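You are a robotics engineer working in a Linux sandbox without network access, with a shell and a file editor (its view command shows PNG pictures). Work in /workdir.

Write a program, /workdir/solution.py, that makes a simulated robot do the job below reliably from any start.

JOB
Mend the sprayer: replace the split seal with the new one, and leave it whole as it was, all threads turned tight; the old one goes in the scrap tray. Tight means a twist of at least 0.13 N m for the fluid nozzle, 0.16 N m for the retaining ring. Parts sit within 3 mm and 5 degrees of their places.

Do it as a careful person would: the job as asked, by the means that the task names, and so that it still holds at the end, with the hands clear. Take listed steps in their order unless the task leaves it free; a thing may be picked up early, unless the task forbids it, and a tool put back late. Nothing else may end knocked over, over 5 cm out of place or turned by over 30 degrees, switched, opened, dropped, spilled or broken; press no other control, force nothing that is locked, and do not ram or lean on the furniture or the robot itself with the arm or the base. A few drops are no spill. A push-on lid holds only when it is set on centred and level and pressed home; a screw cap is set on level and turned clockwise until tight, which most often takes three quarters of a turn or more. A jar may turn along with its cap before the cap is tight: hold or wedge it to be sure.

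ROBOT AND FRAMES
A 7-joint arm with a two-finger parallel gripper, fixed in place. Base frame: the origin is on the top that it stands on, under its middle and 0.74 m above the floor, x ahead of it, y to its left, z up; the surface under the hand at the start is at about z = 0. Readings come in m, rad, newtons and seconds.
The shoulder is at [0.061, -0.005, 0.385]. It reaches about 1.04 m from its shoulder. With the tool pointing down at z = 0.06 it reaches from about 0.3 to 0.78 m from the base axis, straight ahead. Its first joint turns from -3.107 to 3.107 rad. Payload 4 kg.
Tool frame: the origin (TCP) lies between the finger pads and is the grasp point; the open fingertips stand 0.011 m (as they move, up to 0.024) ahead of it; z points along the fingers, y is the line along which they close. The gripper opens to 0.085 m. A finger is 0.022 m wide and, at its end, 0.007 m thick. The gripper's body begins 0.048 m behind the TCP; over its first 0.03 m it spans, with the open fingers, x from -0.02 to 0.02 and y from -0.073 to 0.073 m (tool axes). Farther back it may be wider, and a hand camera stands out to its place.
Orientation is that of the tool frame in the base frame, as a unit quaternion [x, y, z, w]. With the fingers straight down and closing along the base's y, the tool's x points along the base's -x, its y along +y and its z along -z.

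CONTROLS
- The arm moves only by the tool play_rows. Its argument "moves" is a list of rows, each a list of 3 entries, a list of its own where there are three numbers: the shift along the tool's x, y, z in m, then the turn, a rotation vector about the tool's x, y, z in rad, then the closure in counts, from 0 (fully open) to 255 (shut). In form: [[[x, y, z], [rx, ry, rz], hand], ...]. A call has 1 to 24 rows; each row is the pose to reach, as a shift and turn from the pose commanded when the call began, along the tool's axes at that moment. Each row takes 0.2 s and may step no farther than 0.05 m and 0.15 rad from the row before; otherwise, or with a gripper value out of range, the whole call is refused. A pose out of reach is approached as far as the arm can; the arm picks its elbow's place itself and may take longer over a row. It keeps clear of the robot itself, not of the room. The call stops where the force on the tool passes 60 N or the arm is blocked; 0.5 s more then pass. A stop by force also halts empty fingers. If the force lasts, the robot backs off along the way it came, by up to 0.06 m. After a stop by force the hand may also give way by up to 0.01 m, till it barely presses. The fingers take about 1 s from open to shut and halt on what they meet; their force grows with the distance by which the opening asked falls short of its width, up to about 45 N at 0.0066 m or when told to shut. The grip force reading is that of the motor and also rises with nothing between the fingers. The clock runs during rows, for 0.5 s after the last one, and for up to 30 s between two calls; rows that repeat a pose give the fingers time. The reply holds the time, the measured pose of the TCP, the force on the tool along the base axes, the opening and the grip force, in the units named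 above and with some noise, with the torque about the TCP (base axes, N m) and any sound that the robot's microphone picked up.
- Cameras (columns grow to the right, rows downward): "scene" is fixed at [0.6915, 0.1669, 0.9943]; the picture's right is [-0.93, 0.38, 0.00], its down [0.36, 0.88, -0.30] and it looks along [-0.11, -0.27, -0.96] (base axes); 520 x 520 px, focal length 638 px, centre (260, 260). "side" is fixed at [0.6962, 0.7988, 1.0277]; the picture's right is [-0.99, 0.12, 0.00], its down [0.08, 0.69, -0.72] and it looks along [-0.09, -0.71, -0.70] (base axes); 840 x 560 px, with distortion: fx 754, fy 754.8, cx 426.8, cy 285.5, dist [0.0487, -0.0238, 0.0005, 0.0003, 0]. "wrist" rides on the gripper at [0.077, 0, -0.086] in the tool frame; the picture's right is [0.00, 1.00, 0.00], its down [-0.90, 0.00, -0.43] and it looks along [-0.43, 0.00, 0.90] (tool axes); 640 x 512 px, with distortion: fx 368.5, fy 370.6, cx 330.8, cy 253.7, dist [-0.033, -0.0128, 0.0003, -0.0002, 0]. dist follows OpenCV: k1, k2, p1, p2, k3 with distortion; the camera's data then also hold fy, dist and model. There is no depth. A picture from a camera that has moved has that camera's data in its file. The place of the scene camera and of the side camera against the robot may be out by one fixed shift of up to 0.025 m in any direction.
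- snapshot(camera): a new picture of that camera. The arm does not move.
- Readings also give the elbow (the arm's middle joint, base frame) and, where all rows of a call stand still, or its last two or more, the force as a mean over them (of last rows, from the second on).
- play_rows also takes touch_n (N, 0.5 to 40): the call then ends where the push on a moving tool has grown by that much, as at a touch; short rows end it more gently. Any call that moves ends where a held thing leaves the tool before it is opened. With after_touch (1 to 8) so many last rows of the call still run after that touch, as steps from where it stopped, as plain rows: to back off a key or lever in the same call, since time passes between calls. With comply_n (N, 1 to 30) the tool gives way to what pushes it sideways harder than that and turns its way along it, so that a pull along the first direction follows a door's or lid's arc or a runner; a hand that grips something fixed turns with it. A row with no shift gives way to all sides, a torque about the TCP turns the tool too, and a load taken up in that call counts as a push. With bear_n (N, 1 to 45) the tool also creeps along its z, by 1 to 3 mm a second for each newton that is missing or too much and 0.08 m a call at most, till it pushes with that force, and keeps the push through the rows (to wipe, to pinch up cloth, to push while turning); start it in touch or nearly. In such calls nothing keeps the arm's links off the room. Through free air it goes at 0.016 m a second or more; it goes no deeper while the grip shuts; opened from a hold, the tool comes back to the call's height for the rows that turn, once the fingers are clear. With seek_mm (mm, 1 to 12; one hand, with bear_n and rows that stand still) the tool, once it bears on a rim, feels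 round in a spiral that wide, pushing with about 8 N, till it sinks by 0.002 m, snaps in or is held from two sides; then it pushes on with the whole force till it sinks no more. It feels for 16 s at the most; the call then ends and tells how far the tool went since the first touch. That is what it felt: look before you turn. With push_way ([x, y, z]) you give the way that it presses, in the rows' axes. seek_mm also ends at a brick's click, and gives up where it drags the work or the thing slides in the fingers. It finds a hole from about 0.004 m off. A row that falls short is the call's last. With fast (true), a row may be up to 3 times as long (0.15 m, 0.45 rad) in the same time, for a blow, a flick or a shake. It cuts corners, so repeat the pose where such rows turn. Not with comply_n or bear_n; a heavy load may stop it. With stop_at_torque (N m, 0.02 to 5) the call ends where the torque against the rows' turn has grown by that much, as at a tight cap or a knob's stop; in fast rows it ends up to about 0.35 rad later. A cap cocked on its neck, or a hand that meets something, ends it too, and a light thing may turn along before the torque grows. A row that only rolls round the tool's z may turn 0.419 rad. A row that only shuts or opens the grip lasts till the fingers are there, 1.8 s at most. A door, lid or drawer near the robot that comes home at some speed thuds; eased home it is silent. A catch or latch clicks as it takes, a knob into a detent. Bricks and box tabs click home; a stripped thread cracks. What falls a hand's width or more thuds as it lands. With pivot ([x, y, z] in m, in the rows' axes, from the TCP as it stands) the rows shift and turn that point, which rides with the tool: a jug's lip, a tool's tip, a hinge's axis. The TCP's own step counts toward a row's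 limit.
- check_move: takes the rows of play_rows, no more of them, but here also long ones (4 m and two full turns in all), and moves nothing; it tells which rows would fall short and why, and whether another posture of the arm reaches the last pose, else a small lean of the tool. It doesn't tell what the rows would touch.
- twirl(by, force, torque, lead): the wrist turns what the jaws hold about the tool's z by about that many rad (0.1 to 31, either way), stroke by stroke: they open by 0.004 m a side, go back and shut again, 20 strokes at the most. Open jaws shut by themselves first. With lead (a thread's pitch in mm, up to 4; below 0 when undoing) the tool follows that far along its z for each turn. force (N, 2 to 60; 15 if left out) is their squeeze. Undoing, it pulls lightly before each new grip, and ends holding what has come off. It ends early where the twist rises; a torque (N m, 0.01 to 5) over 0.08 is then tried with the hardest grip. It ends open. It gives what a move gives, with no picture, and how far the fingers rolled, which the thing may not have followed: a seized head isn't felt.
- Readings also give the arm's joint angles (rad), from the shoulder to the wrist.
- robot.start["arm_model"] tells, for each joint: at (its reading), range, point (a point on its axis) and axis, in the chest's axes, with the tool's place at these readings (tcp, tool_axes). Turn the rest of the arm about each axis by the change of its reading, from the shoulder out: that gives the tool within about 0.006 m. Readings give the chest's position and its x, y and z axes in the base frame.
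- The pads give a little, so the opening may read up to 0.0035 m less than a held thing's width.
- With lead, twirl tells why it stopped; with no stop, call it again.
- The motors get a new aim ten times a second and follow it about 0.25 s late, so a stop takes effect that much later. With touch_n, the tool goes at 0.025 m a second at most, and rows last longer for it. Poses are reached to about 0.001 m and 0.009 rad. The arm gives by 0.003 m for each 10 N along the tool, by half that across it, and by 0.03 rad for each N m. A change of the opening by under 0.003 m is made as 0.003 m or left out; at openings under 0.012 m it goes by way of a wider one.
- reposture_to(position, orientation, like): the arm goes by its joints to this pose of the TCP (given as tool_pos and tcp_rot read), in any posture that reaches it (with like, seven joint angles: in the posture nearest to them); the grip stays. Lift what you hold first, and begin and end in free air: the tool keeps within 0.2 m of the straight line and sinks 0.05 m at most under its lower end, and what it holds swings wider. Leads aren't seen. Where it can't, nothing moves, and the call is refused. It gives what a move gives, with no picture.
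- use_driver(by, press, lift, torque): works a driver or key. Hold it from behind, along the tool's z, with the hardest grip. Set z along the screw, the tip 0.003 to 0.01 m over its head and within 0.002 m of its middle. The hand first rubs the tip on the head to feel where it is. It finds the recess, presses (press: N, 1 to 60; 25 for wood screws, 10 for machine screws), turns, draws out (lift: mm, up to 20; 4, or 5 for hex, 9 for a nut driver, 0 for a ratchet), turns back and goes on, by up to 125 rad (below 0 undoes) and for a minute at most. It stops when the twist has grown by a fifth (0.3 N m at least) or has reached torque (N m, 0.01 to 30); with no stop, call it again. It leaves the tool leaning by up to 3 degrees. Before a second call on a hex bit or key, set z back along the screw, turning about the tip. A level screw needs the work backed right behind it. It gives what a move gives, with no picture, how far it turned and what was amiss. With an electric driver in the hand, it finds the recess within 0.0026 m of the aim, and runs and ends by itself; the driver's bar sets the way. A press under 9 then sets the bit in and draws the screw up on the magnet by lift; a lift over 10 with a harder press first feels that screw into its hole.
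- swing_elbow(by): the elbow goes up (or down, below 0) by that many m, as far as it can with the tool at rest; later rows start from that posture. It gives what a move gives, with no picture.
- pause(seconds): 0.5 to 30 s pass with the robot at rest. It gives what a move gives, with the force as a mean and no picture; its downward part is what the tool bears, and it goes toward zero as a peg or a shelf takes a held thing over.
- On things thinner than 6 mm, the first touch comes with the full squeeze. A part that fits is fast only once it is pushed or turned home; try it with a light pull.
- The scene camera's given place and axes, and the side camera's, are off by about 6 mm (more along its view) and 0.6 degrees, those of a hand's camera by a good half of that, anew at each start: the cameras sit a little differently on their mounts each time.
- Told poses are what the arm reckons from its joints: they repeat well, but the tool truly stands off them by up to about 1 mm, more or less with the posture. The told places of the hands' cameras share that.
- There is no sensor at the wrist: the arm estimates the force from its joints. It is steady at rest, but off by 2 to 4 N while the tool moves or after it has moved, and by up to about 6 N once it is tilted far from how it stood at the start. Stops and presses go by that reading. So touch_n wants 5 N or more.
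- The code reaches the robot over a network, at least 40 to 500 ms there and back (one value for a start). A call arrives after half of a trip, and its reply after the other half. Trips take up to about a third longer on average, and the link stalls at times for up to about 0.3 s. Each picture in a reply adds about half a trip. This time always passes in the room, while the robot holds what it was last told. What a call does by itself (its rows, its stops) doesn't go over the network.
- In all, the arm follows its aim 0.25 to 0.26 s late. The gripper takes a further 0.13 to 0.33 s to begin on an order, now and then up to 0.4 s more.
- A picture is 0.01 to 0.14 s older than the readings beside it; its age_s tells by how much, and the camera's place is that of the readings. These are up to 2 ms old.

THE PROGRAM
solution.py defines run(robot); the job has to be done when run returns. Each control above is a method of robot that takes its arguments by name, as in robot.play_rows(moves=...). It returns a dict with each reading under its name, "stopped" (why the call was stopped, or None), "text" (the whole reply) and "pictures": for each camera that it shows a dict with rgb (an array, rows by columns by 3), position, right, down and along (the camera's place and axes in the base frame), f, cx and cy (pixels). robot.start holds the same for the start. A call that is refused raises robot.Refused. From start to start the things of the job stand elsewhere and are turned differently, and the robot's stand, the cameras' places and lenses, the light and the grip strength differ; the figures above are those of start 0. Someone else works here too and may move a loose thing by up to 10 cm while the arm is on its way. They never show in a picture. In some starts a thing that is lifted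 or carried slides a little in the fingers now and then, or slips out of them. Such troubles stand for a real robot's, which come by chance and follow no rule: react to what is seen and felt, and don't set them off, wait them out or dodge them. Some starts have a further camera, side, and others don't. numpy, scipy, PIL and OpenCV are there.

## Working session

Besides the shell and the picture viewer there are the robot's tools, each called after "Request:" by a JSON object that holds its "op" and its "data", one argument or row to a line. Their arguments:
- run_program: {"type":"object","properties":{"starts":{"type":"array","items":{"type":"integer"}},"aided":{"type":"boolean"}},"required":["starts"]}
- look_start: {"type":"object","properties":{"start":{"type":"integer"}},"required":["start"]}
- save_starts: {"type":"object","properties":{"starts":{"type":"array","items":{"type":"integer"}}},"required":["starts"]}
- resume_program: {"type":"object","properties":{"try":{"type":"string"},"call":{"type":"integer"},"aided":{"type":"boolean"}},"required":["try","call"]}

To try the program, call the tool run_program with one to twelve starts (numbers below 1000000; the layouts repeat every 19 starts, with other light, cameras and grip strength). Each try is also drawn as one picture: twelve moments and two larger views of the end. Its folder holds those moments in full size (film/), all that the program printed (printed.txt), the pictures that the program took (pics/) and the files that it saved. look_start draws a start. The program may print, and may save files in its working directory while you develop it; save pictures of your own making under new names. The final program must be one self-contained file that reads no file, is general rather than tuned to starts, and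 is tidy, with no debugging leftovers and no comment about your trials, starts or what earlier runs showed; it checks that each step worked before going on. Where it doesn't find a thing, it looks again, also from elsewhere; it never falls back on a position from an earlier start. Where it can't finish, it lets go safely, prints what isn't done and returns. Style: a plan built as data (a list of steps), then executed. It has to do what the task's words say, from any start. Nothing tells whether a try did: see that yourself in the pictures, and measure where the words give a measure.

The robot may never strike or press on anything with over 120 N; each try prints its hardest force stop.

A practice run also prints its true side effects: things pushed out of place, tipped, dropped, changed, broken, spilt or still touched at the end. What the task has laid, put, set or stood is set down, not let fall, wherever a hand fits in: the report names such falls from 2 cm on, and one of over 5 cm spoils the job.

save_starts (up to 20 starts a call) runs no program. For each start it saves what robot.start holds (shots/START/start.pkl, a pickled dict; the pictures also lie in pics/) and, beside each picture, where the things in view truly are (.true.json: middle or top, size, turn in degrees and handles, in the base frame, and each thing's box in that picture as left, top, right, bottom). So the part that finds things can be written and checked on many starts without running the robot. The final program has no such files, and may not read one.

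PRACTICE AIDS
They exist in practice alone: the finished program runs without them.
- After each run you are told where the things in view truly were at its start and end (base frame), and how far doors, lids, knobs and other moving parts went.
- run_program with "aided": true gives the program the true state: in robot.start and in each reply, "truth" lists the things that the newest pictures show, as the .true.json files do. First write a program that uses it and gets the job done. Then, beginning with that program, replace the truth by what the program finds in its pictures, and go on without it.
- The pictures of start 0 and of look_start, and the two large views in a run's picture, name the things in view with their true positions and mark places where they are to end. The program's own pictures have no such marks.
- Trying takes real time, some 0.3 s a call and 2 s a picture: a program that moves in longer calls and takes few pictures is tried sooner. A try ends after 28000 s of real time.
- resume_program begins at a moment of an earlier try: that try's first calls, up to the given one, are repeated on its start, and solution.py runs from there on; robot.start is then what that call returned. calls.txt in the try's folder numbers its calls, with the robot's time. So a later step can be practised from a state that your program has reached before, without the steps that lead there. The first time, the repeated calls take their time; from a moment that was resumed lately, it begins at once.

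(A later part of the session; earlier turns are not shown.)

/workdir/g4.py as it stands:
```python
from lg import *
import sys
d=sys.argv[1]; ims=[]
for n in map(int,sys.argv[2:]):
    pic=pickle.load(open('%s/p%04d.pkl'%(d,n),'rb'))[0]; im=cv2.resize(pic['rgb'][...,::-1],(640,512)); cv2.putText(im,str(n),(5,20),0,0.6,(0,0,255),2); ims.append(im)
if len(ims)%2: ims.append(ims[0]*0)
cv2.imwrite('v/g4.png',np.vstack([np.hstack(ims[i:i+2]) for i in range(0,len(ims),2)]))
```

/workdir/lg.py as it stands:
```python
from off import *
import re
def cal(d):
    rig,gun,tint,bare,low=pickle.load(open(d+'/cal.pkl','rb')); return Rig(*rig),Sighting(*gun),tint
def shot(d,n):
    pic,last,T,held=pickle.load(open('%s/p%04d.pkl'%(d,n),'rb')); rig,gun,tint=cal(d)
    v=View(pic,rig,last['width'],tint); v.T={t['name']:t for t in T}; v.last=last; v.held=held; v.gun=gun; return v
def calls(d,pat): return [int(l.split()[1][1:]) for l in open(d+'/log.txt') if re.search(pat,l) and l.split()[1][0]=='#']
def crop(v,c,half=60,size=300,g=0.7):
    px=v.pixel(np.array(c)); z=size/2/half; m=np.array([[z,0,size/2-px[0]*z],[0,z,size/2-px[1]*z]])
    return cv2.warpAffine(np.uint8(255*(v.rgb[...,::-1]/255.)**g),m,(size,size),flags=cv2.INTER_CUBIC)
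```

View /workdir/v/g4.png

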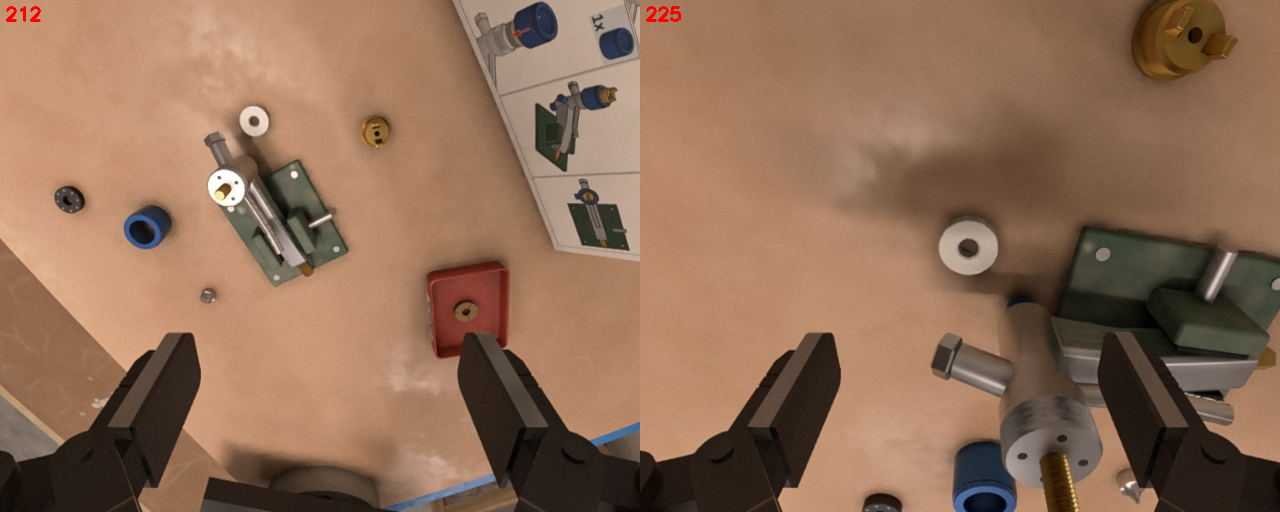

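View /workdir/v/g5.png

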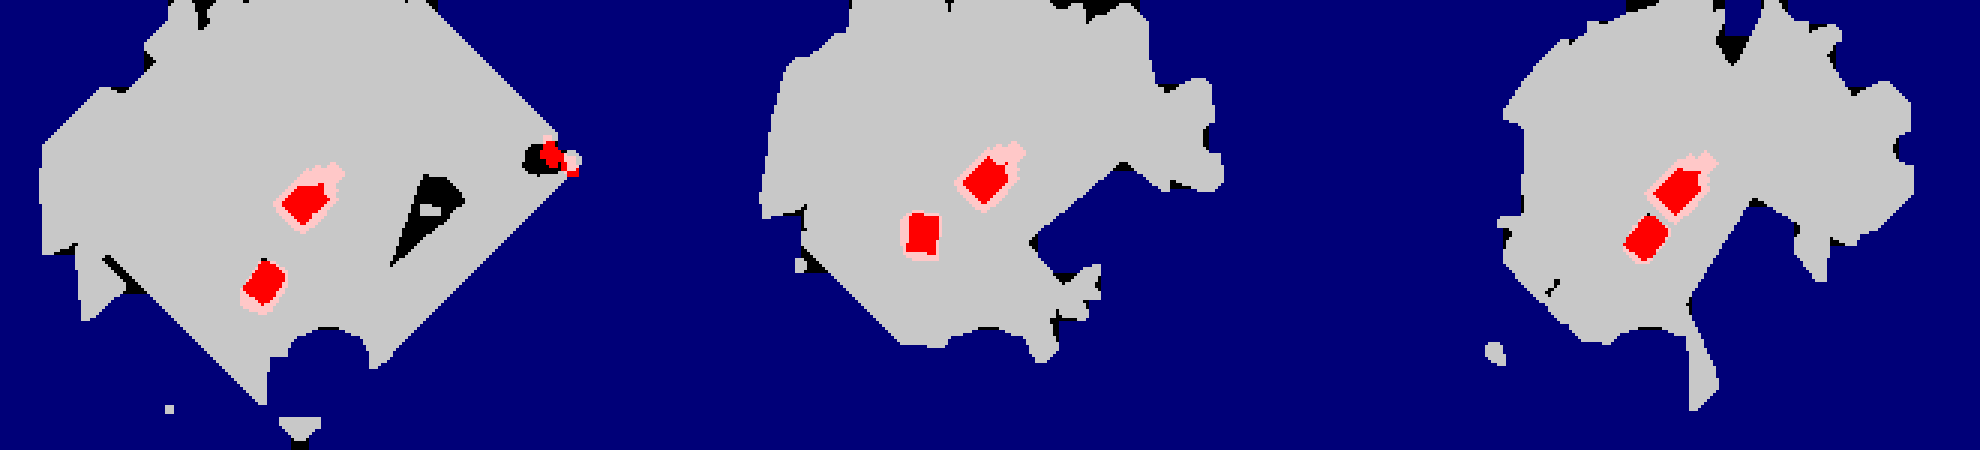

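```bash
cd /workdir && grep -B7 "PRINT.*met something" runs/021_start114/log.txt | grep -v "is_seen\|loose_sight" | cut -c1-260 | head -8;  grep "righting" runs/021_start114/log.txt | cut -c1-250|head -3; echo; grep -B7 "PRINT.*met something" runs/021_start120/log.txt | grep -v "is_seen\|loose_sight" | cut -c1-260 | head -8; echo;  grep -B9 "PRINT.*met something" runs/021_start123/log.txt | grep -v "is_seen\|loose_sight" | cut -c1-260 | head -8; echo; sed -n '/LANDED/,$p' runs/021_start117/log.txt | grep -v '   \. ' | head -24 | cut -c1-220; python g4.py runs/021_start117 130 136 2>&1 | tail -1; ls runs/021_start117 | grep p01[34]
```

```text
 384.1 #210   . play_ 1  [0.7618, 0.1252, 0.0995] F [-0.7, 0.2, 0.8] Tz 0.22 w 0.0492 j [0.101, -2.218] 
 385.7 #211   . play_ 5  [0.7612, 0.1249, 0.1959] F [0.3, -1.4, 0.0] Tz 0.19 w 0.0492 j [0.117, -2.243] 
 386.9 #212   . play_ 3  [0.7389, 0.1209, 0.1954] F [0.1, -0.1, -0.1] Tz 0.36 w 0.0492 j [0.173, -2.3] 
 390.4 #213   . play_ 15  [0.7394, 0.118, 0.1954] F [-0.6, 0.4, 0.0] Tz 0.17 w 0.0492 j [-0.098, -0.637] 
 391.6 #214   . play_ 3  [0.7635, 0.1226, 0.1946] F [-1.1, 0.4, 0.3] Tz 0.17 w 0.0492 j [-0.061, -0.67] 
 393.4 #215   . play_ 6  [0.7639, 0.1227, 0.0734] F [0.2, -0.3, 0.8] Tz 0.19 w 0.0492 j [-0.084, -0.702] 
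 395.3 #216   . play_ 10 {'touch_n': 6} [0.7646, 0.1227, 0.0537] F [-0.2, 0.6, 1.5] Tz 0.18 w 0.0492 j [-0.079, -0.702] stopped in row 7: the force on the tool changed by as much as was asked; the commanded pose now lies on the ro
 395.3 #216 PRINT Setback (take off the fluid nozzle): the fingers met something on their way to the fluid nozzle
 314.0 #172 righting  fluid nozzle S([ 0.7014  0.1763 -0.0003] 0.48 ax[-0.64  0.48 -0.6 ]) -> [P([0.6905 0.1844 0.0256] h-0.638 l1.00), -0.7000] ([0.697, 0.179, 0.008], -148.0, 127)
 379.3 #209 righting  fluid nozzle S([ 0.7634  0.1225 -0.0003] 0.41 ax[ 0.72 -0.34 -0.6 ]) -> [P([0.7637 0.1224 0.0287] h-0.438 l0.10), 1.0000] ([0.761, 0.124, 0.01], -111.0, 90)
 434.5 #240 righting  fluid nozzle S([ 0.767   0.1213 -0.0003] 0.47 ax[-0.93  0.38  0.  ]) -> [P([0.7544 0.1264 0.0256] h-0.386 l1.00), -0.5708] ([0.761, 0.124, 0.01], -111.0, 90)

 630.6 #373   . play_ 7  [0.3031, 0.1554, 0.3402] F [0.1, -2.9, -1.6] Tz 0.19 w 0.052 j [0.298, -1.55] 
 632.7 #374   . play_ 8  [0.3033, 0.1556, 0.3397] F [0.7, 0.1, -0.5] Tz 0.05 w 0.052 j [0.258, -0.759] 
 635.0 #375   . play_ 9  [0.3029, 0.1558, 0.1947] F [-0.8, 0.9, 0.5] Tz 0.04 w 0.052 j [0.283, -0.18] 
 636.8 #376   . play_ 6  [0.3032, 0.156, 0.0738] F [-1.4, -0.3, -0.7] Tz 0.06 w 0.052 j [0.168, -0.024] 
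 636.8 #377 inspect  air baffle [0.3016 0.1563 0.0004] -> P([0.3033 0.1554 0.0288] h-0.211 l-0.42) ([0.303, 0.155, 0.005], -27.0, 0)
 639.7 #378   . play_ 11 {'touch_n': 6} [0.3057, 0.1555, 0.0337] F [-0.4, -0.8, -0.1] Tz -0.07 w 0.052 j [0.14, 0.045] stopped in row 11: the force on the tool changed by as much as was asked; the commanded pose now lies on the r
 639.7 #378 PRINT Setback (put on the air baffle): the fingers met something on their way to the air baffle

 515.9 #239 examine  split seal [0.5221 0.0167 0.0001] -> S([0.5072 0.0039 0.0001] 0.41 ax[ 0.35 -0.94  0.  ]) ([0.58, 0.212, 0.012], -156.0, 0)
 515.9 #239 righting  split seal S([0.5072 0.0039 0.0001] 0.41 ax[ 0.35 -0.94  0.  ]) -> [P([0.5084 0.0007 0.0358] h-1.217 l-0.50), 1.0000] ([0.58, 0.212, 0.012], -156.0, 0)
 521.9 #240   . play_ 1  [0.522, 0.0166, 0.1001] F [-0.6, -0.7, -1.2] Tz -0.16 w 0.0612 j [0.492, -1.539] 
 523.8 #241   . play_ 5  [0.5217, 0.0165, 0.1954] F [0.6, 0.1, -1.4] Tz -0.21 w 0.0612 j [0.618, -1.646] 
 525.7 #242   . swing 0 {'by': 0.3} [0.5218, 0.0164, 0.1951] F [-0.7, 0.6, -1.2] Tz -0.12 w 0.0612 j [0.312, -1.862] 
 528.2 #243   . play_ 8  [0.5092, 0.0011, 0.1954] F [1.1, 0.6, -0.9] Tz -0.22 w 0.0612 j [0.091, -1.15] 
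 530.5 #244   . play_ 7  [0.5087, 0.0008, 0.1945] F [0.2, -1.1, -0.6] Tz -0.09 w 0.0612 j [-0.155, -0.78] 
 532.6 #245   . play_ 6  [0.508, 0.001, 0.0805] F [-0.2, 0.2, -0.4] Tz -0.15 w 0.0612 j [-0.152, -0.684] 

 260.3 #131 LANDED fluid nozzle [0.0392 0.0383 0.0191] 0 [ 0.599 -0.052  0.019]
 260.3 #131 PRINT Setback (take off the fluid nozzle): left the tool (made to)
 260.3 #131 STEP clear the hand
 262.4 #132 STEP take off the fluid nozzle
 269.6 #137 is_seen  retaining ring S([ 0.5592 -0.1409 -0.0001] 0.78) -> True ([0.56, -0.141, 0.017], 42.0, 0)
 269.6 #137 is_seen  retaining ring S([ 0.5907 -0.094  -0.0001] 0.12) -> False ([0.56, -0.141, 0.017], 42.0, 0)
 269.6 #137 is_seen  retaining ring S([ 0.6013 -0.1359 -0.0001] 0.13) -> False ([0.56, -0.141, 0.017], 42.0, 0)
 269.6 #137 is_seen  retaining ring S([ 0.5921 -0.1547 -0.0001] 0.16) -> False ([0.56, -0.141, 0.017], 42.0, 0)
 269.6 #137 is_seen  retaining ring S([ 0.5219 -0.1192 -0.0001] 0.17) -> False ([0.56, -0.141, 0.017], 42.0, 0)
 269.6 #137 loose_sightings   retaining ring -> [S([ 0.5592 -0.1409 -0.0001] 0.78)] ([0.56, -0.141, 0.017], 42.0, 0)
 269.6 #137 is_seen  new seal S([ 0.6548 -0.1672 -0.0001] 0.78) -> True ([0.656, -0.167, 0.004], -12.0, 0)
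 269.6 #137 is_seen  new seal S([ 0.5494 -0.0064 -0.0001] 0.53) -> False ([0.656, -0.167, 0.004], -12.0, 0)
 269.6 #137 is_seen  new seal S([ 0.5787  0.034  -0.0001] 0.47) -> False ([0.656, -0.167, 0.004], -12.0, 0)
 269.6 #137 is_seen  new seal S([ 0.6544 -0.0087 -0.0001] 0.40) -> False ([0.656, -0.167, 0.004], -12.0, 0)
 269.6 #137 loose_sightings   new seal -> [S([ 0.6548 -0.1672 -0.0001] 0.78)] ([0.656, -0.167, 0.004], -12.0, 0)
 269.6 #137 is_seen  air cap S([ 0.6794  0.0993 -0.0001] 0.71) -> True ([0.68, 0.1, 0.016], 149.0, 0)
 269.6 #137 is_seen  air cap S([ 0.5748  0.0304 -0.0001] 0.53) -> False ([0.68, 0.1, 0.016], 149.0, 0)
 269.6 #137 is_seen  air cap S([ 0.5412  0.0241 -0.0001] 0.34) -> False ([0.68, 0.1, 0.016], 149.0, 0)
 269.6 #137 is_seen  air cap S([ 0.5725  0.0555 -0.0001] 0.29) -> False ([0.68, 0.1, 0.016], 149.0, 0)
 269.6 #137 is_seen  air cap S([ 0.6623  0.1172 -0.0001] 0.18) -> False ([0.68, 0.1, 0.016], 149.0, 0)
 269.6 #137 is_seen  air cap S([ 0.5271  0.0558 -0.0001] 0.12) -> False ([0.68, 0.1, 0.016], 149.0, 0)
 269.6 #137 loose_sightings   air cap -> [S([ 0.6794  0.0993 -0.0001] 0.71)] ([0.68, 0.1, 0.016], 149.0, 0)
 269.6 #137 is_seen  fluid nozzle S([ 0.5534  0.0466 -0.0001] 0.54) -> False ([0.599, -0.052, 0.019], 129.0, 0)
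 269.6 #137 is_seen  fluid nozzle S([ 0.5751 -0.0399 -0.0001] 0.39) -> False ([0.599, -0.052, 0.019], 129.0, 0)
FileNotFoundError: [Errno 2] No such file or directory: 'runs/021_start117/p0136.pkl'
p0130.pkl
p0131.pkl
p0137.pkl
p0141.pkl
p0145.pkl
p0149.pkl
```

```bash
cd /workdir && wc -l src/*.py && cat src/00_head.py src/10_view.py src/20_find.py
```

```text
  243 src/00_head.py
  158 src/10_view.py
  221 src/20_find.py
  191 src/30_arm.py
  173 src/40_bench.py
  182 src/50_look.py
  252 src/60_work.py
   44 src/70_plan.py
 1464 total
"""Mend the spray gun: strip its head, scrap the split seal and rebuild it on the new one.

Things are found by fitting their outlines to the edges in the wrist camera's pictures.
Lengths are in m and angles in rad, but for the tables that are given with mm().
"""

import itertools
from dataclasses import dataclass, replace
from functools import cached_property
from operator import itemgetter
from typing import NamedTuple

import cv2
import numpy as np
from scipy.ndimage import distance_transform_edt, gaussian_filter1d
from scipy.spatial.transform import Rotation as Rot


class Setback(Exception):
    """A step did not work out; it may be tried again."""


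# ---------------------------------------------------------------- geometry

UP = np.array([0.0, 0.0, 1.0])
LEVEL = np.eye(3)[:2]
UPRIGHT = Rot.identity()


def mm(*values):
    return np.array(values, float) / 1000


def wrap(angle, period=2 * np.pi):
    return (angle + period / 2) % period - period / 2


def way(angle):
    """The level unit vector at this angle, or one for each of several."""
    return np.stack([np.cos(angle), np.sin(angle), 0 * angle], -1)


def spin(angle):
    return Rot.from_rotvec(angle * UP)


def apart(a, b):
    """The level distance between places."""
    return np.linalg.norm((a - b)[..., :2], axis=-1)


def lattice(*axes):
    return np.stack(np.meshgrid(*axes, indexing="ij"), -1).reshape(-1, len(axes))


def circle(radius, z, middle=0.0):
    """Points and tangents of a level circle."""
    ways = way(np.linspace(0, 2 * np.pi, max(16, int(radius * 5000)), endpoint=False))
    return middle + ways * radius + z * UP, np.cross(UP, ways)


def line(start, end, gap=0.0015):
    """Points and tangents of a straight line."""
    length = np.linalg.norm(end - start)
    count = max(2, int(length / gap))
    shares = (np.arange(count)[:, None] + 0.5) / count
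    return start + shares * (end - start), np.tile((end - start) / length, (count, 1))


def join(outlines):
    return tuple(np.concatenate(each) for each in zip(*outlines))


# ---------------------------------------------------------------- the things

# A colour is three ranges, each against the bench top: lightness, blue over red, and green.
BENCH_TOP = ((-0.6, 0.4), (-0.15, 0.19), (-0.07, 0.07))
SURELY_BENCH = ((-0.6, 0.4), (-0.15, 0.11), (-0.07, 0.07))
TRAY_RED = ((-1.3, 0.3), (-1.0, 0.0), (-0.6, -0.12))
NOT_RED = ((-2.0, 2.0), (-2.0, 2.0), (-0.08, 2.0))
STAND_GREEN = ((-1.0, -0.05), (0.05, 0.65), (0.045, 0.25))


@dataclass(frozen=True, eq=False)
class Part:
    """A round part of the gun's head; its place is the middle of its underside."""

    name: str
    section: np.ndarray  # (radius, height) of the corners of its cut, the outer wall first
    rims: np.ndarray     # (radius, height) of its edges, the plainest from above first
    face: np.ndarray     # (radius, height) of a circle on which its colour shows
    colour: tuple
    plain: float         # the contrast from which its outline counts as seen
    width: float         # between the pads
    hold: float          # height of the TCP over its underside
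    seat: float          # height of its underside on the gun
    entry: float         # height of what it has to pass over to get there
    rests: tuple         # (tilt in degrees, height of its place) of the other ways it can lie
    ribs: int = 0        # how many show on its outer wall
    pitch: float = 0.0
    tight: float = 0.0   # the twist in N m that its thread has to bear

    @cached_property
    def solid(self):
        """Its cut as a picture with four cells to the mm."""
        cut = np.zeros((160, 120), np.uint8)
        cv2.fillPoly(cut, [np.int32(self.section * 4000 + [0, 8])], 1)
        return cv2.erode(cut, np.ones((3, 3), np.uint8))

    def hides(self, points, eye):
        """Which of these points, in its own frame, it hides from the eye."""
        rays = (eye - points) / np.linalg.norm(eye - points, axis=1, keepdims=True)
        along = np.arange(0.0015, 0.06, 0.0007)[:, None]
        x, y, z = (points[:, None] + rays[:, None] * along).T * 4000
        cells = np.clip(z + 8, 0, 159).astype(int), np.clip(np.hypot(x, y), 0, 119).astype(int)
        return self.solid[cells].any(0)

    def outline(self, eye, turn=UPRIGHT, ribs=0):
        """Its edges as they show to an eye at this offset from its place."""
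        eye = turn.inv().apply(eye)
        edges = [circle(*rim) for rim in self.rims]
        edges += [line(*(r * way(2 * np.pi * k / ribs) + z * UP for r, z in self.section[:2]))
                  for k in range(ribs)]
        for (r0, z0), (r1, z1) in zip(self.section, self.section[1:]):
            flare = r0 + (r1 - r0) * (eye[2] - z0) / (z1 - z0) if z1 > z0 else np.inf
            for side in (1, -1) if abs(flare) < 0.5 * np.hypot(*eye[:2]) else ():
                out = way(np.arctan2(eye[1], eye[0]) + side * np.arccos(flare / np.hypot(*eye[:2])))
                edges.append(line(r0 * out + z0 * UP, r1 * out + z1 * UP))
        points, tangents = join(edges)
        shown = ~self.hides(points, eye)
        return turn.apply(points[shown]), turn.apply(tangents[shown])


RING = Part(
    "retaining ring",
    section=mm((21.3, 0), (21.3, 32.4), (14.4, 32.4), (14.4, 30), (18.5, 30), (18.5, 0)),
    rims=mm((21.1, 32.4), (14.35, 32.4), (21.3, -0.5)), face=mm(18, 32.4),
    colour=((-1.3, 0.6), (0.5, 1.8), (-0.1, 0.25)), plain=0.58,
    width=0.0445, hold=0.033, seat=0.0904, entry=0.146,
    rests=((90, 0.0213), (180, 0.0324)), pitch=0.0015, tight=0.16)
CAP = Part(
    "air cap",
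    section=mm((14, 3), (14, 19), (12, 22), (0, 22), (0, 20), (10, 12), (10, 0), (16.5, 0),
               (16.5, 3)),
    rims=mm((13.85, 18.7), (2.8, 22), (11.9, 22), (16.5, 1.3)), face=mm(5, 22),
    colour=((-1.3, 0.7), (-0.95, 0.1), (0.09, 0.4)), plain=0.52,
    width=0.0275, hold=0.0275, seat=0.1147, entry=0.137,
    rests=((99, 0.0168), (124, 0.0222), (180, 0.0308)))
NOZZLE = Part(
    "fluid nozzle",
    section=mm((9.6, 0), (9.6, 7.5), (9.4, 10.7), (3.6, 17.3), (1.4, 21.7), (0, 21.7), (0, 9),
               (5.2, 9), (5.2, 0)),
    rims=mm((9.6, 10.7), (1.55, 21.7), (9.4, 0)), face=mm(7, 14),
    colour=((-0.6, 0.5), (0.08, 0.5), (-0.08, 0.08)), plain=0.46,
    width=0.0188, hold=0.026, seat=0.115, entry=0.124,
    rests=((90, 0.0095), (127, 0.0138)), ribs=24, pitch=0.00125, tight=0.13)
BAFFLE = Part(
    "air baffle",
    section=mm((16, 0), (16, 8.7), (5.3, 8.7), (5.3, 0)),
    rims=mm((15.85, 8.6), (5.3, 8.2), (15.7, 0.4)), face=mm(8.5, 8.7),
    colour=((-1.8, -0.3), (0.12, 0.6), (-0.09, 0.09)), plain=0.58,
    width=0.0316, hold=0.026, seat=0.1062, entry=0.124, rests=((90, 0.016),))
NEW_SEAL = Part(
    "new seal",
    section=mm((15.4, 0), (15.4, 8), (5.2, 8), (5.2, 0)),
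    rims=mm((15.4, 7.8), (5.1, 7.4), (15.3, 0.2)), face=mm(10, 8),
    colour=((-0.15, 0.8), (0.17, 0.55), (-0.09, 0.09)), plain=0.55,
    width=0.0307, hold=0.0255, seat=0.098, entry=0.124, rests=((90, 0.0154),))
OLD_SEAL = replace(NEW_SEAL, name="split seal",
                   colour=((-1.1, 0.0), (-0.5, 0.1), (-0.06, 0.12)))

THREAD = 6 * np.pi  # both threads take three turns
TRAY_FLOOR, TRAY_RIM, TRAY_SIZE = 0.004, 0.026, (0.10, 0.13)

# The gun's frame lies on the bench under its head, with x toward its handle.
BARE_HEAD = mm((19, 98), (5.5, 124))  # (radius, top) of the barrel and of its stem
STAND_PLATE = ((20, 150), (-55, 55), (0, 6))
GUN_BOXES = mm(((-56, 0), (-11, 11), (50, 80)), ((-12, 12), (-38, 0), (0, 70)),
               ((0, 160), (-35, 35), (0, 80)), ((85, 105), (0, 62), (0, 50)), STAND_PLATE)
STAND_TOP = lattice(mm(45, 55, 65, 110, 120), mm(-48, -40, 40, 48), mm(6))
STAND_EDGES = join(
    [circle(0.0039, 0.0094, mm(x, y, 0)) for x in (33, 136.9) for y in (-42.9, 42.9)]
    + [line(mm(20, y, 5.2), mm(150, y, 5.2), 0.006) for y in (-54.9, 54.9)]
    + [line(mm(x, 20 * side, 5.2), mm(x, 50 * side, 5.2), 0.005)
       for x in (19.7, 150) for side in (1, -1)])
HEAD_EDGES = join([circle(*rim) for rim in mm((21.3, 122.8), (2.85, 136.7), (1.67, 136.7))])


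def horn_edges():
    """Points and tangents on the cap's two horns, and the normals of the faces meeting there."""
    foot, top = lattice(mm(22), mm(-3.7, 3.7), mm(5.5, 12.1)), \
        lattice(mm(30.8), mm(-3.8, 3.8), mm(9.1, 11.8))
    edges = []
    for side in (1, -1):
        corners = np.r_[foot, top][:, ::-1] * [side, side, 1]
        for first, bit in itertools.product(range(8), (1, 2, 4)):
            if not first & bit:
                points, tangents = line(corners[first], corners[first + bit], 0.001)
                normals = []
                for other in {1, 2, 4} - {bit}:
                    a, b, c, d = corners[np.arange(8) & other == first & other]
                    normal = np.cross(d - a, c - b)
                    normals.append(normal * np.sign(normal @ (a - corners.mean(0))))
                edges.append((points, tangents, np.tile(normals, (len(points), 1, 1))))
    return join(edges)


HORN_EDGES, HORN_WIDTH = horn_edges(), 0.0075


# ---------------------------------------------------------------- the hand

WIDE_OPEN = 0.085
HAND_BOXES = mm(((-40, 40), (-40, 40), (-200, -78)), ((40, 100), (-20, 20), (-120, -75)),
                ((40, 90), (-50, 50), (-170, -125)), ((-62, -30), (-25, 25), (-120, -75)),
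                ((-48, 48), (-55, 55), (-350, -200)))


def tip_reach(opening):
    """How far the fingertips stand ahead of the TCP."""
    return np.sqrt(0.0565 ** 2 - (opening / 2 - 0.0055) ** 2) - 0.0317


def finger_boxes(opening):
    """Boxes in the tool frame that hold the fingers and the gripper's body."""
    half, tip = 500 * opening, 1000 * tip_reach(opening)
    right = mm(((-11.8, 11.8), (half - 0.6, half + 9), (-20, tip + 0.8)),
               ((-11.8, 11.8), (half, half + 18), (-30, tip - 12)),
               ((-18, 18), (half, half + 32), (-45, tip - 36)),
               ((-20, 20), (0, 73), (-78, -47)))
    return np.r_[right, right * [[1], [-1], [1]]]


def pad_edges():
    """The edges of the wide open pads that face the wrist camera, in the tool frame."""
    ends = mm(((10.4, 44.4, -23.7), (10.4, 44.4, 6.5)), ((10.4, 49.6, -23.7), (10.4, 49.6, 6.5)),
              ((10.4, 45.4, -25.7), (10.4, 48.6, -25.7)), ((10.4, 45.4, 8.5), (10.4, 48.6, 8.5)),
              ((-11.45, 42.9, -21.7), (-11.45, 42.9, 6.8)), ((-6.5, 42.9, 11.8), (5.4, 42.9, 11.8)))
    return join(line(a, b, min(0.002, np.linalg.norm(b - a) / 8))
                for a, b in np.r_[ends, ends * [1, -1, 1]])


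PAD_EDGES = pad_edges()


# ---------------------------------------------------------------- pictures

def sample(image, px):
    """Bilinear look-up of an image at pixel positions of any shape (..., 2)."""
    flat = np.asarray(px, np.float32).reshape(-1, 2)
    rows = len(flat) // 1024 + 1
    grid = np.zeros((rows * 1024, 2), np.float32)
    grid[:len(flat)] = flat
    got = cv2.remap(image, grid.reshape(rows, 1024, 2), None, cv2.INTER_LINEAR)
    return got.reshape(rows * 1024, -1)[:len(flat)].reshape(px.shape[:-1] + image.shape[2:])


def slopes(image):
    """The gradients along the columns and the rows."""
    return [cv2.Sobel(image, cv2.CV_32F, *order, scale=0.125) for order in ((1, 0), (0, 1))]


def told_pose(picture):
    axes = np.stack([picture[key] for key in ("right", "down", "along")], 1)
    return np.array(picture["position"], float), Rot.from_matrix(axes)


class Rig(NamedTuple):
    """How the wrist camera's told pose relates to the tool, and how far it is out."""

    place: np.ndarray                # as told, in the tool frame
    turn: Rot
    drift: np.ndarray = np.zeros(3)  # what all its told places are out by, in the base frame
    mount: np.ndarray = np.zeros(6)  # shift and turn to the true camera, in its own axes


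class View:
    """A picture with its camera. With a rig, it also knows where the hand was."""

    def __init__(self, picture, rig=None, opening=None, bench_tint=None):
        self.rgb = np.ascontiguousarray(picture["rgb"])
        self.focal = np.array([picture["f"], picture.get("fy", picture["f"])], float)
        self.centre = np.array([picture["cx"], picture["cy"]], float)
        self.dist = np.array(picture.get("dist", np.zeros(5)), float)
        self.told_place, self.told_turn = told_pose(picture)
        if rig:
            self.told_place -= rig.drift
            self.hand_turn = self.told_turn * rig.turn.inv()
            self.hand_place = self.told_place - self.hand_turn.apply(rig.place)
        self.set_mount(rig.mount if rig else np.zeros(6))
        self.clear = np.zeros(self.rgb.shape[:2], np.float32)
        self.clear[3:-3, 3:-3] = 1
        for box in finger_boxes(opening) if opening is not None else ():
            px = self.pixel(self.hand_place + self.hand_turn.apply(lattice(*box)))
            cv2.fillConvexPoly(self.clear, cv2.convexHull(np.int32(np.round(px))), 0)
        self.log = np.log(cv2.GaussianBlur(self.rgb.astype(np.float32), (0, 0), 0.8) + 16)
        self.slopes = slopes(self.log)
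        self.tint = self.log @ np.float32([[1 / 3, -1, -0.5], [1 / 3, 0, 1], [1 / 3, 1, -0.5]])
        self.usual_tint = np.median(self.tint[self.clear > 0][::5], 0)
        self.tint -= self.usual_tint if bench_tint is None else bench_tint

    def set_mount(self, mount):
        told_axes = self.told_turn.as_matrix()
        self.place = self.told_place + told_axes @ mount[:3]
        self.axes = told_axes @ cv2.Rodrigues(np.array(mount[3:], float))[0]

    def pixel(self, points):
        local = (points - self.place) @ self.axes
        xy = np.clip(local[..., :2] / np.maximum(local[..., 2:], 1e-3), -1.3, 1.3)
        k1, k2, p1, p2, k3 = self.dist
        x, y = xy[..., 0], xy[..., 1]
        r2 = x * x + y * y
        bend = 1 + r2 * (k1 + r2 * (k2 + r2 * k3))
        bent = np.stack([x * bend + 2 * p1 * x * y + p2 * (r2 + 2 * x * x),
                         y * bend + 2 * p2 * x * y + p1 * (r2 + 2 * y * y)], -1)
        return bent * self.focal + self.centre

    def level_grid(self, z):
        """A square of points at height z round the middle of the view, and their spacing."""
        height, along = self.place[2] - z, self.axes[:, 2]
        gap = min(0.6, 1.2 * height) / 320
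        steps = np.arange(-320, 321) * gap
        middle = self.place - along * height / min(along[2], -0.5)
        return np.stack(np.meshgrid(middle[0] + steps, middle[1] + steps, z), -1)[:, :, 0], gap

    def sees(self, points):
        return sample(self.clear, self.pixel(points)) > 0.99

    def shows(self, points, colour):
        """Which of these points are in sight and have this colour."""
        px = self.pixel(points)
        low, high = np.transpose(colour)
        tint = sample(self.tint, px)
        return ((tint > low) & (tint < high)).all(-1) & (sample(self.clear, px) > 0.99)

    def share(self, points, *colours):
        """The share of those points in sight that have one of these colours or lie in glare."""
        points = points[self.sees(points)]
        glare = sample(self.rgb, self.pixel(points)).max(-1) > 248
        shown = np.any([glare, *(self.shows(points, colour) for colour in colours)], 0)
        return shown.sum() / max(len(points), 1)

    def trace(self, points, tangents):
        """The pixels and unit normals of an outline."""
        px = self.pixel(points)
        ahead = self.pixel(points + 1e-4 * tangents) - px
        ahead /= np.linalg.norm(ahead, axis=-1, keepdims=True) + 1e-12
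        return px, np.stack([ahead[..., 1], -ahead[..., 0]], -1)

    def contrast(self, px, normal):
        """How strong an edge with this normal is at these pixels, from 0 to 1."""
        gx, gy = (sample(slope, px) for slope in self.slopes)
        nx, ny = normal[..., :1], normal[..., 1:]
        across = np.linalg.norm(gx * nx + gy * ny, axis=-1)
        along = np.linalg.norm(gx * ny - gy * nx, axis=-1)
        strength = np.maximum(across - 0.5 * along, 0)
        return strength / (strength + 0.06) * (sample(self.clear, px) > 0.99)

    def best_shift(self, points, tangents, shifts):
        """Which of these shifts lays an outline best on the picture's edges."""
        scores = self.contrast(*self.trace(points + shifts[:, None], tangents)).mean(1)
        return shifts[scores.argmax()]

    def edges_near(self, px, normal, reach):
        """The strongest edge within reach pixels along each normal, with its weight."""
        steps = np.arange(-reach, reach + 0.01, 0.25)
        got = self.contrast(px[:, None] + steps[:, None] * normal[:, None], normal[:, None])
        best = np.argmax(got * (1 - 0.15 * (steps / reach) ** 2), 1)
        inner = np.clip(best, 1, len(steps) - 2)
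        a, b, c = (got[np.arange(len(px)), inner + k] for k in (-1, 0, 1))
        shift = steps[inner] + 0.25 * np.clip(0.5 * (c - a) / (2 * b - a - c + 1e-6), -2, 2)
        return px + shift[:, None] * normal, b * ((best == inner) & (a > 0) & (c > 0))


def fit_edges(trace, views, start, spread, reaches=(2, 1.5, 1.5)):
    """Move parameters till the traced outlines lie on edges in all views.

    trace(parameters) gives pixels and normals for each view; spread is how far each
    parameter may plausibly lie from its start. Returns the parameters and, for each view,
    the mean contrast along the outline where it is in sight.
    """
    start, spread = np.array(start, float), np.array(spread, float)
    step, units = np.zeros(len(start)), np.eye(len(start))

    def pixels(at):
        return np.concatenate([px for px, _ in trace(start + at * spread)])

    for reach in reaches:
        lines = trace(start + step * spread)
        px, normal = join(lines)
        goal, weight = join(view.edges_near(*each, reach) for view, each in zip(views, lines))
        miss = ((px - goal) * normal).sum(1)
        slope = np.stack([((pixels(step + 0.01 * e) - px) * normal).sum(1) / 0.01 for e in units])
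        change = np.zeros(len(step))
        for _ in range(6):
            weighted = slope * weight ** 2 / (1 + ((miss + change @ slope) / 0.5) ** 2)
            change = -np.linalg.solve(weighted @ slope.T + units, weighted @ miss + step)
        step += change
    best = start + step * spread
    return best, [view.contrast(px, normal).sum() / max(sample(view.clear, px).sum(), len(px) / 2)
                  for view, (px, normal) in zip(views, trace(best))]


# ---------------------------------------------------------------- finding things in a view

class Sighting(NamedTuple):
    place: np.ndarray
    turn: Rot = UPRIGHT
    score: float = 1.0


def best_first(sightings):
    return sorted(sightings, key=lambda sighting: -sighting.score)


def fit_part(view, part, place, reach, ways=LEVEL, turn=UPRIGHT):
    """Where a part shows best, within reach of a place along the given ways."""
    points, tangents = part.outline(view.place - place, turn)
    count = int(reach * view.focal[0] / np.linalg.norm(view.place - place) / 1.3) + 1
    shifts = lattice(*[np.linspace(-reach, reach, 2 * count + 1)] * len(ways)) @ ways
    start = place + view.best_shift(points[::2] + place, tangents[::2], shifts)
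    shift, (score,) = fit_edges(lambda s: [view.trace(points + start + s @ ways, tangents)],
                                [view], np.zeros(len(ways)), np.full(len(ways), 0.002))
    return Sighting(start + shift @ ways, turn, score)


def is_seen(view, part, fit):
    """Whether a fit has the part's outline and its colour."""
    face = circle(*part.face, fit.place)[0]
    return fit.score > part.plain and view.share(face, part.colour) > 0.4


def peaks(image, radius, count):
    """The indices of an image's highest local maxima, the highest first."""
    size = 2 * int(radius) + 1
    tops = np.argwhere((image == cv2.dilate(image, np.ones((size, size)))) & (image > 0))
    return [tuple(top) for top in tops[np.argsort(-image[tuple(tops.T)])[:count]]]


def upright_sightings(view, part, z, *grounds):
    """Where the part is seen standing at height z on ground of these colours, the best first."""
    radius, height = part.rims[0]
    grid, gap = view.level_grid(z + height)
    gx, gy = slopes(sample(view.log, view.pixel(grid)))
    energy = (gx * gx + gy * gy).sum(-1)
    weight = view.sees(grid) / (energy + 0.04 * np.sqrt(energy) + 1e-9)
    steps = np.arange(-int(radius / gap) - 4, int(radius / gap) + 5)
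    x, y = np.meshgrid(steps, steps)
    band = np.exp(-0.5 * (np.hypot(x, y) - radius / gap) ** 2)
    band /= band.sum() * (x * x + y * y + 1e-9)
    roundness = (cv2.filter2D((gx * gx - gy * gy).sum(-1) * weight, -1, band * (x * x - y * y))
                 + cv2.filter2D((gx * gy).sum(-1) * weight, -1, band * 4 * x * y))
    coloured = cv2.blur(np.float32(view.shows(grid, part.colour)), (len(steps),) * 2) > 0.05
    tops = [grid[top] for top in peaks(roundness * coloured, radius / gap, 25)]
    if grounds:
        tops = [top for top in tops
                if view.share(circle(part.section[:, 0].max() + 0.008, 0, top)[0], *grounds) > 0.55]
    fits = [fit_part(view, part, top - height * UP, 0.007) for top in tops[:6]]
    return best_first(fit for fit in fits if is_seen(view, part, fit))


def lump_sightings(view, part, z):
    """Where something of about the part's size and colour lies at height z, in whatever way."""
    radius = part.section[:, 0].max()
    grid, gap = view.level_grid(z + radius)
    edgy = np.linalg.norm(np.dstack(slopes(sample(view.log, view.pixel(grid)))), axis=-1)
    edgy = np.float32(np.minimum(edgy / gap, 100) * view.sees(grid))
    size = 0.8 * radius / gap
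    (xx, xy), (_, yy) = (slopes(slope) for slope in slopes(cv2.GaussianBlur(edgy, (0, 0), size)))
    lumps = -(xx + yy + np.hypot(xx - yy, 2 * xy)) * size ** 2
    found = []
    for top in peaks(lumps * (lumps > 20), 2 * radius / gap, 40):
        inside, outside = (circle(size, 0, grid[top])[0] for size in (0.7 * radius, radius + 0.018))
        if (view.sees(outside).mean() > 0.75 and view.share(outside, BENCH_TOP) > 0.55
                and view.share(inside, part.colour) > 0.1):
            found.append(Sighting(grid[top] - radius * UP, score=lumps[top]))
    return found


def fit_lying(views, part, foot):
    """How a part lies near a place; the sighting's place is under the middle of its wall."""
    model = replace(part, rims=part.section[part.section[:, 0] > 0])
    steps = np.arange(-0.4 * part.width, 0.4 * part.width, 0.001)
    feet = foot + lattice(steps, steps) @ LEVEL

    def outlines(turn, height):
        offset = height * UP - turn.apply(part.section[1, 1] / 2 * UP) * [1, 1, 0]
        ribs = part.ribs if height else 0
        shown = [model.outline(view.place - foot - offset, turn, ribs) for view in views]
        return [(view, points + offset, tangents) for view, (points, tangents) in zip(views, shown)]

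    def rough(turn, height):
        scores = sum(view.contrast(*view.trace(feet[:, None] + points[::3], tangents[::3])).mean(1)
                     for view, points, tangents in outlines(turn, height))
        return Sighting(feet[scores.argmax()], turn, scores.max())

    def fine(fit, height):
        edges = outlines(fit.turn, height)

        def trace(at):
            place, turn = fit.place + at[:2] @ LEVEL, spin(at[2])
            return [view.trace(place + turn.apply(points), turn.apply(tangents))
                    for view, points, tangents in edges]

        at, scores = fit_edges(trace, views, np.zeros(3), [0.002, 0.002, 0.1], (3, 2, 1.5))
        doubt = 0.05 * (height == 0)  # plain circles fit a little on anything
        return Sighting(fit.place + at[:2] @ LEVEL, spin(at[2]) * fit.turn, np.mean(scores) - doubt)

    fits = []
    for tilt, height in ((0, 0.0), *part.rests):
        turns = [Rot.from_euler("ZY", [yaw, tilt], degrees=True)
                 for yaw in range(0, 360, 12 if tilt % 180 else 360)]
        fits += [fine(fit, height) for fit in best_first(rough(turn, height) for turn in turns)[:3]]
    return best_first(fits)[0]


def gun_sightings(view):
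    """Where a blue ring is seen at the head's height with a green stand beside it."""
    found = []
    yaws = np.radians(np.arange(0, 360, 2))
    for ring in upright_sightings(view, RING, RING.seat):
        foot = ring.place - RING.seat * UP
        green = [view.shows(foot + spin(yaw).apply(STAND_TOP), STAND_GREEN).mean() for yaw in yaws]
        green = gaussian_filter1d(green, 3, mode="wrap")
        if green.max() > 0.35:
            found.append(Sighting(foot, spin(yaws[green.argmax()]), ring.score * green.max()))
    return best_first(found)


def tray_sightings(view, z):
    """The red patches that might be the tray; the score is how much of one is in sight."""
    grid, gap = view.level_grid(z + TRAY_RIM / 2)
    red = cv2.morphologyEx(np.uint8(view.shows(grid, TRAY_RED)), cv2.MORPH_OPEN, np.ones((5, 5)))
    found = []
    for contour in cv2.findContours(red, cv2.RETR_EXTERNAL, cv2.CHAIN_APPROX_SIMPLE)[0]:
        (column, row), size, _ = cv2.minAreaRect(contour)
        shares = np.sort(size) * gap / TRAY_SIZE
        if cv2.contourArea(contour) * gap ** 2 > 0.002 and shares.max() < 1.4:
            middle = grid[0, 0] + [column * gap, row * gap, TRAY_FLOOR - TRAY_RIM / 2]
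            found.append(Sighting(middle, score=shares.min()))
    return best_first(found)


def horn_yaw(views, place):
    """The direction of the horns of the cap at this place, but for half a turn."""
    points, tangents, normals = HORN_EDGES
    yaws = np.radians(np.arange(0, 180, 0.5))
    scores = np.zeros(len(yaws))
    for view, (k, yaw) in itertools.product(views, enumerate(yaws)):
        turn = spin(yaw)
        rays = turn.inv().apply(view.place - place) - points
        shown = ((normals * rays[:, None]).sum(-1) > 0).any(1)
        edges = view.trace(place + turn.apply(points[shown]), turn.apply(tangents[shown]))
        scores[k] += view.contrast(*edges).mean()
    return yaws[gaussian_filter1d(scores, 4, mode="wrap").argmax()]


# ---------------------------------------------------------------- calibrating the wrist camera

MOUNT_SPREAD = [0.003] * 3 + [0.005] * 3


def trace_pads(view):
    points, tangents = PAD_EDGES
    turn = view.hand_turn
    return view.trace(view.hand_place + turn.apply(points), turn.apply(tangents))


def rig_from_pads(picture, reading):
    """A first calibration from one picture of the open fingers."""
    place, turn = told_pose(picture)
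    back = Rot.from_quat(reading["tcp_rot"]).inv()
    rig = Rig(back.apply(place - reading["tool_pos"]), back * turn)
    view = View(picture, rig)
    points, tangents = (view.hand_turn.apply(each) for each in PAD_EDGES)
    across, along = np.arange(-9, 9.1, 0.75), np.arange(-16, 16.1, 2)
    shifts = turn.apply(lattice(across, across, along) / 1000)
    shift = view.best_shift(view.hand_place + points[::2], tangents[::2], shifts)

    def trace(mount):
        view.set_mount(mount)
        return [trace_pads(view)]

    start = np.r_[-turn.inv().apply(shift), 0, 0, 0]
    mount, (score,) = fit_edges(trace, [view], start, [0.003] * 3 + [0.001] * 3, (4, 3, 2, 1.5))
    if score < 0.6:
        raise Setback("the fingers don't show in the wrist picture")
    return rig._replace(mount=mount)


def calibrate(rig, shots, gun):
    """Fit the camera's mount and the gun together to (picture, reading) pairs from all round."""
    turns = Rot.from_quat([reading["tcp_rot"] for _, reading in shots])
    offsets = [told_pose(picture)[0] - reading["tool_pos"] for picture, reading in shots]
    terms = np.concatenate([np.c_[axes, LEVEL.T] for axes in turns.as_matrix()])
    fit = np.linalg.lstsq(terms, np.concatenate(offsets), rcond=None)[0]
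    told_turns = Rot.from_quat([told_pose(picture)[1].as_quat() for picture, _ in shots])
    rig = Rig(fit[:3], (turns.inv() * told_turns).mean(), fit[3:] @ LEVEL, rig.mount)
    views = [View(picture, rig, WIDE_OPEN) for picture, _ in shots]
    unmasked = [View(picture, rig) for picture, _ in shots]

    steps = np.arange(-0.006, 0.0061, 0.0005)
    place = np.median([view.best_shift(*HEAD_EDGES, gun.place + lattice(steps, steps) @ LEVEL)
                       for view in views], 0)

    def trace(values):
        for view in views + unmasked:
            view.set_mount(values[:6])
        points, tangents = (spin(values[9]).apply(each) for each in join([HEAD_EDGES, STAND_EDGES]))
        return ([view.trace(values[6:9] + points, tangents) for view in views]
                + [trace_pads(view) for view in unmasked])

    def score(values):
        return sum(view.contrast(*edges).mean() for view, edges in zip(views, trace(values)))

    yaws = gun.turn.as_rotvec()[2] + np.arange(-0.3, 0.3, 0.008)
    start = max((np.r_[rig.mount, place, yaw] for yaw in yaws), key=score)
    values, scores = fit_edges(trace, views + unmasked, start, MOUNT_SPREAD + [0.002] * 3 + [0.02],
                               (4, 4, 3, 2, 1.5, 1.5))
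    if min(scores) < 0.5:
        raise Setback("the gun's outline doesn't fit all pictures")
    return rig._replace(mount=values[:6]), Sighting(values[6:9], spin(values[9]), min(scores))
```

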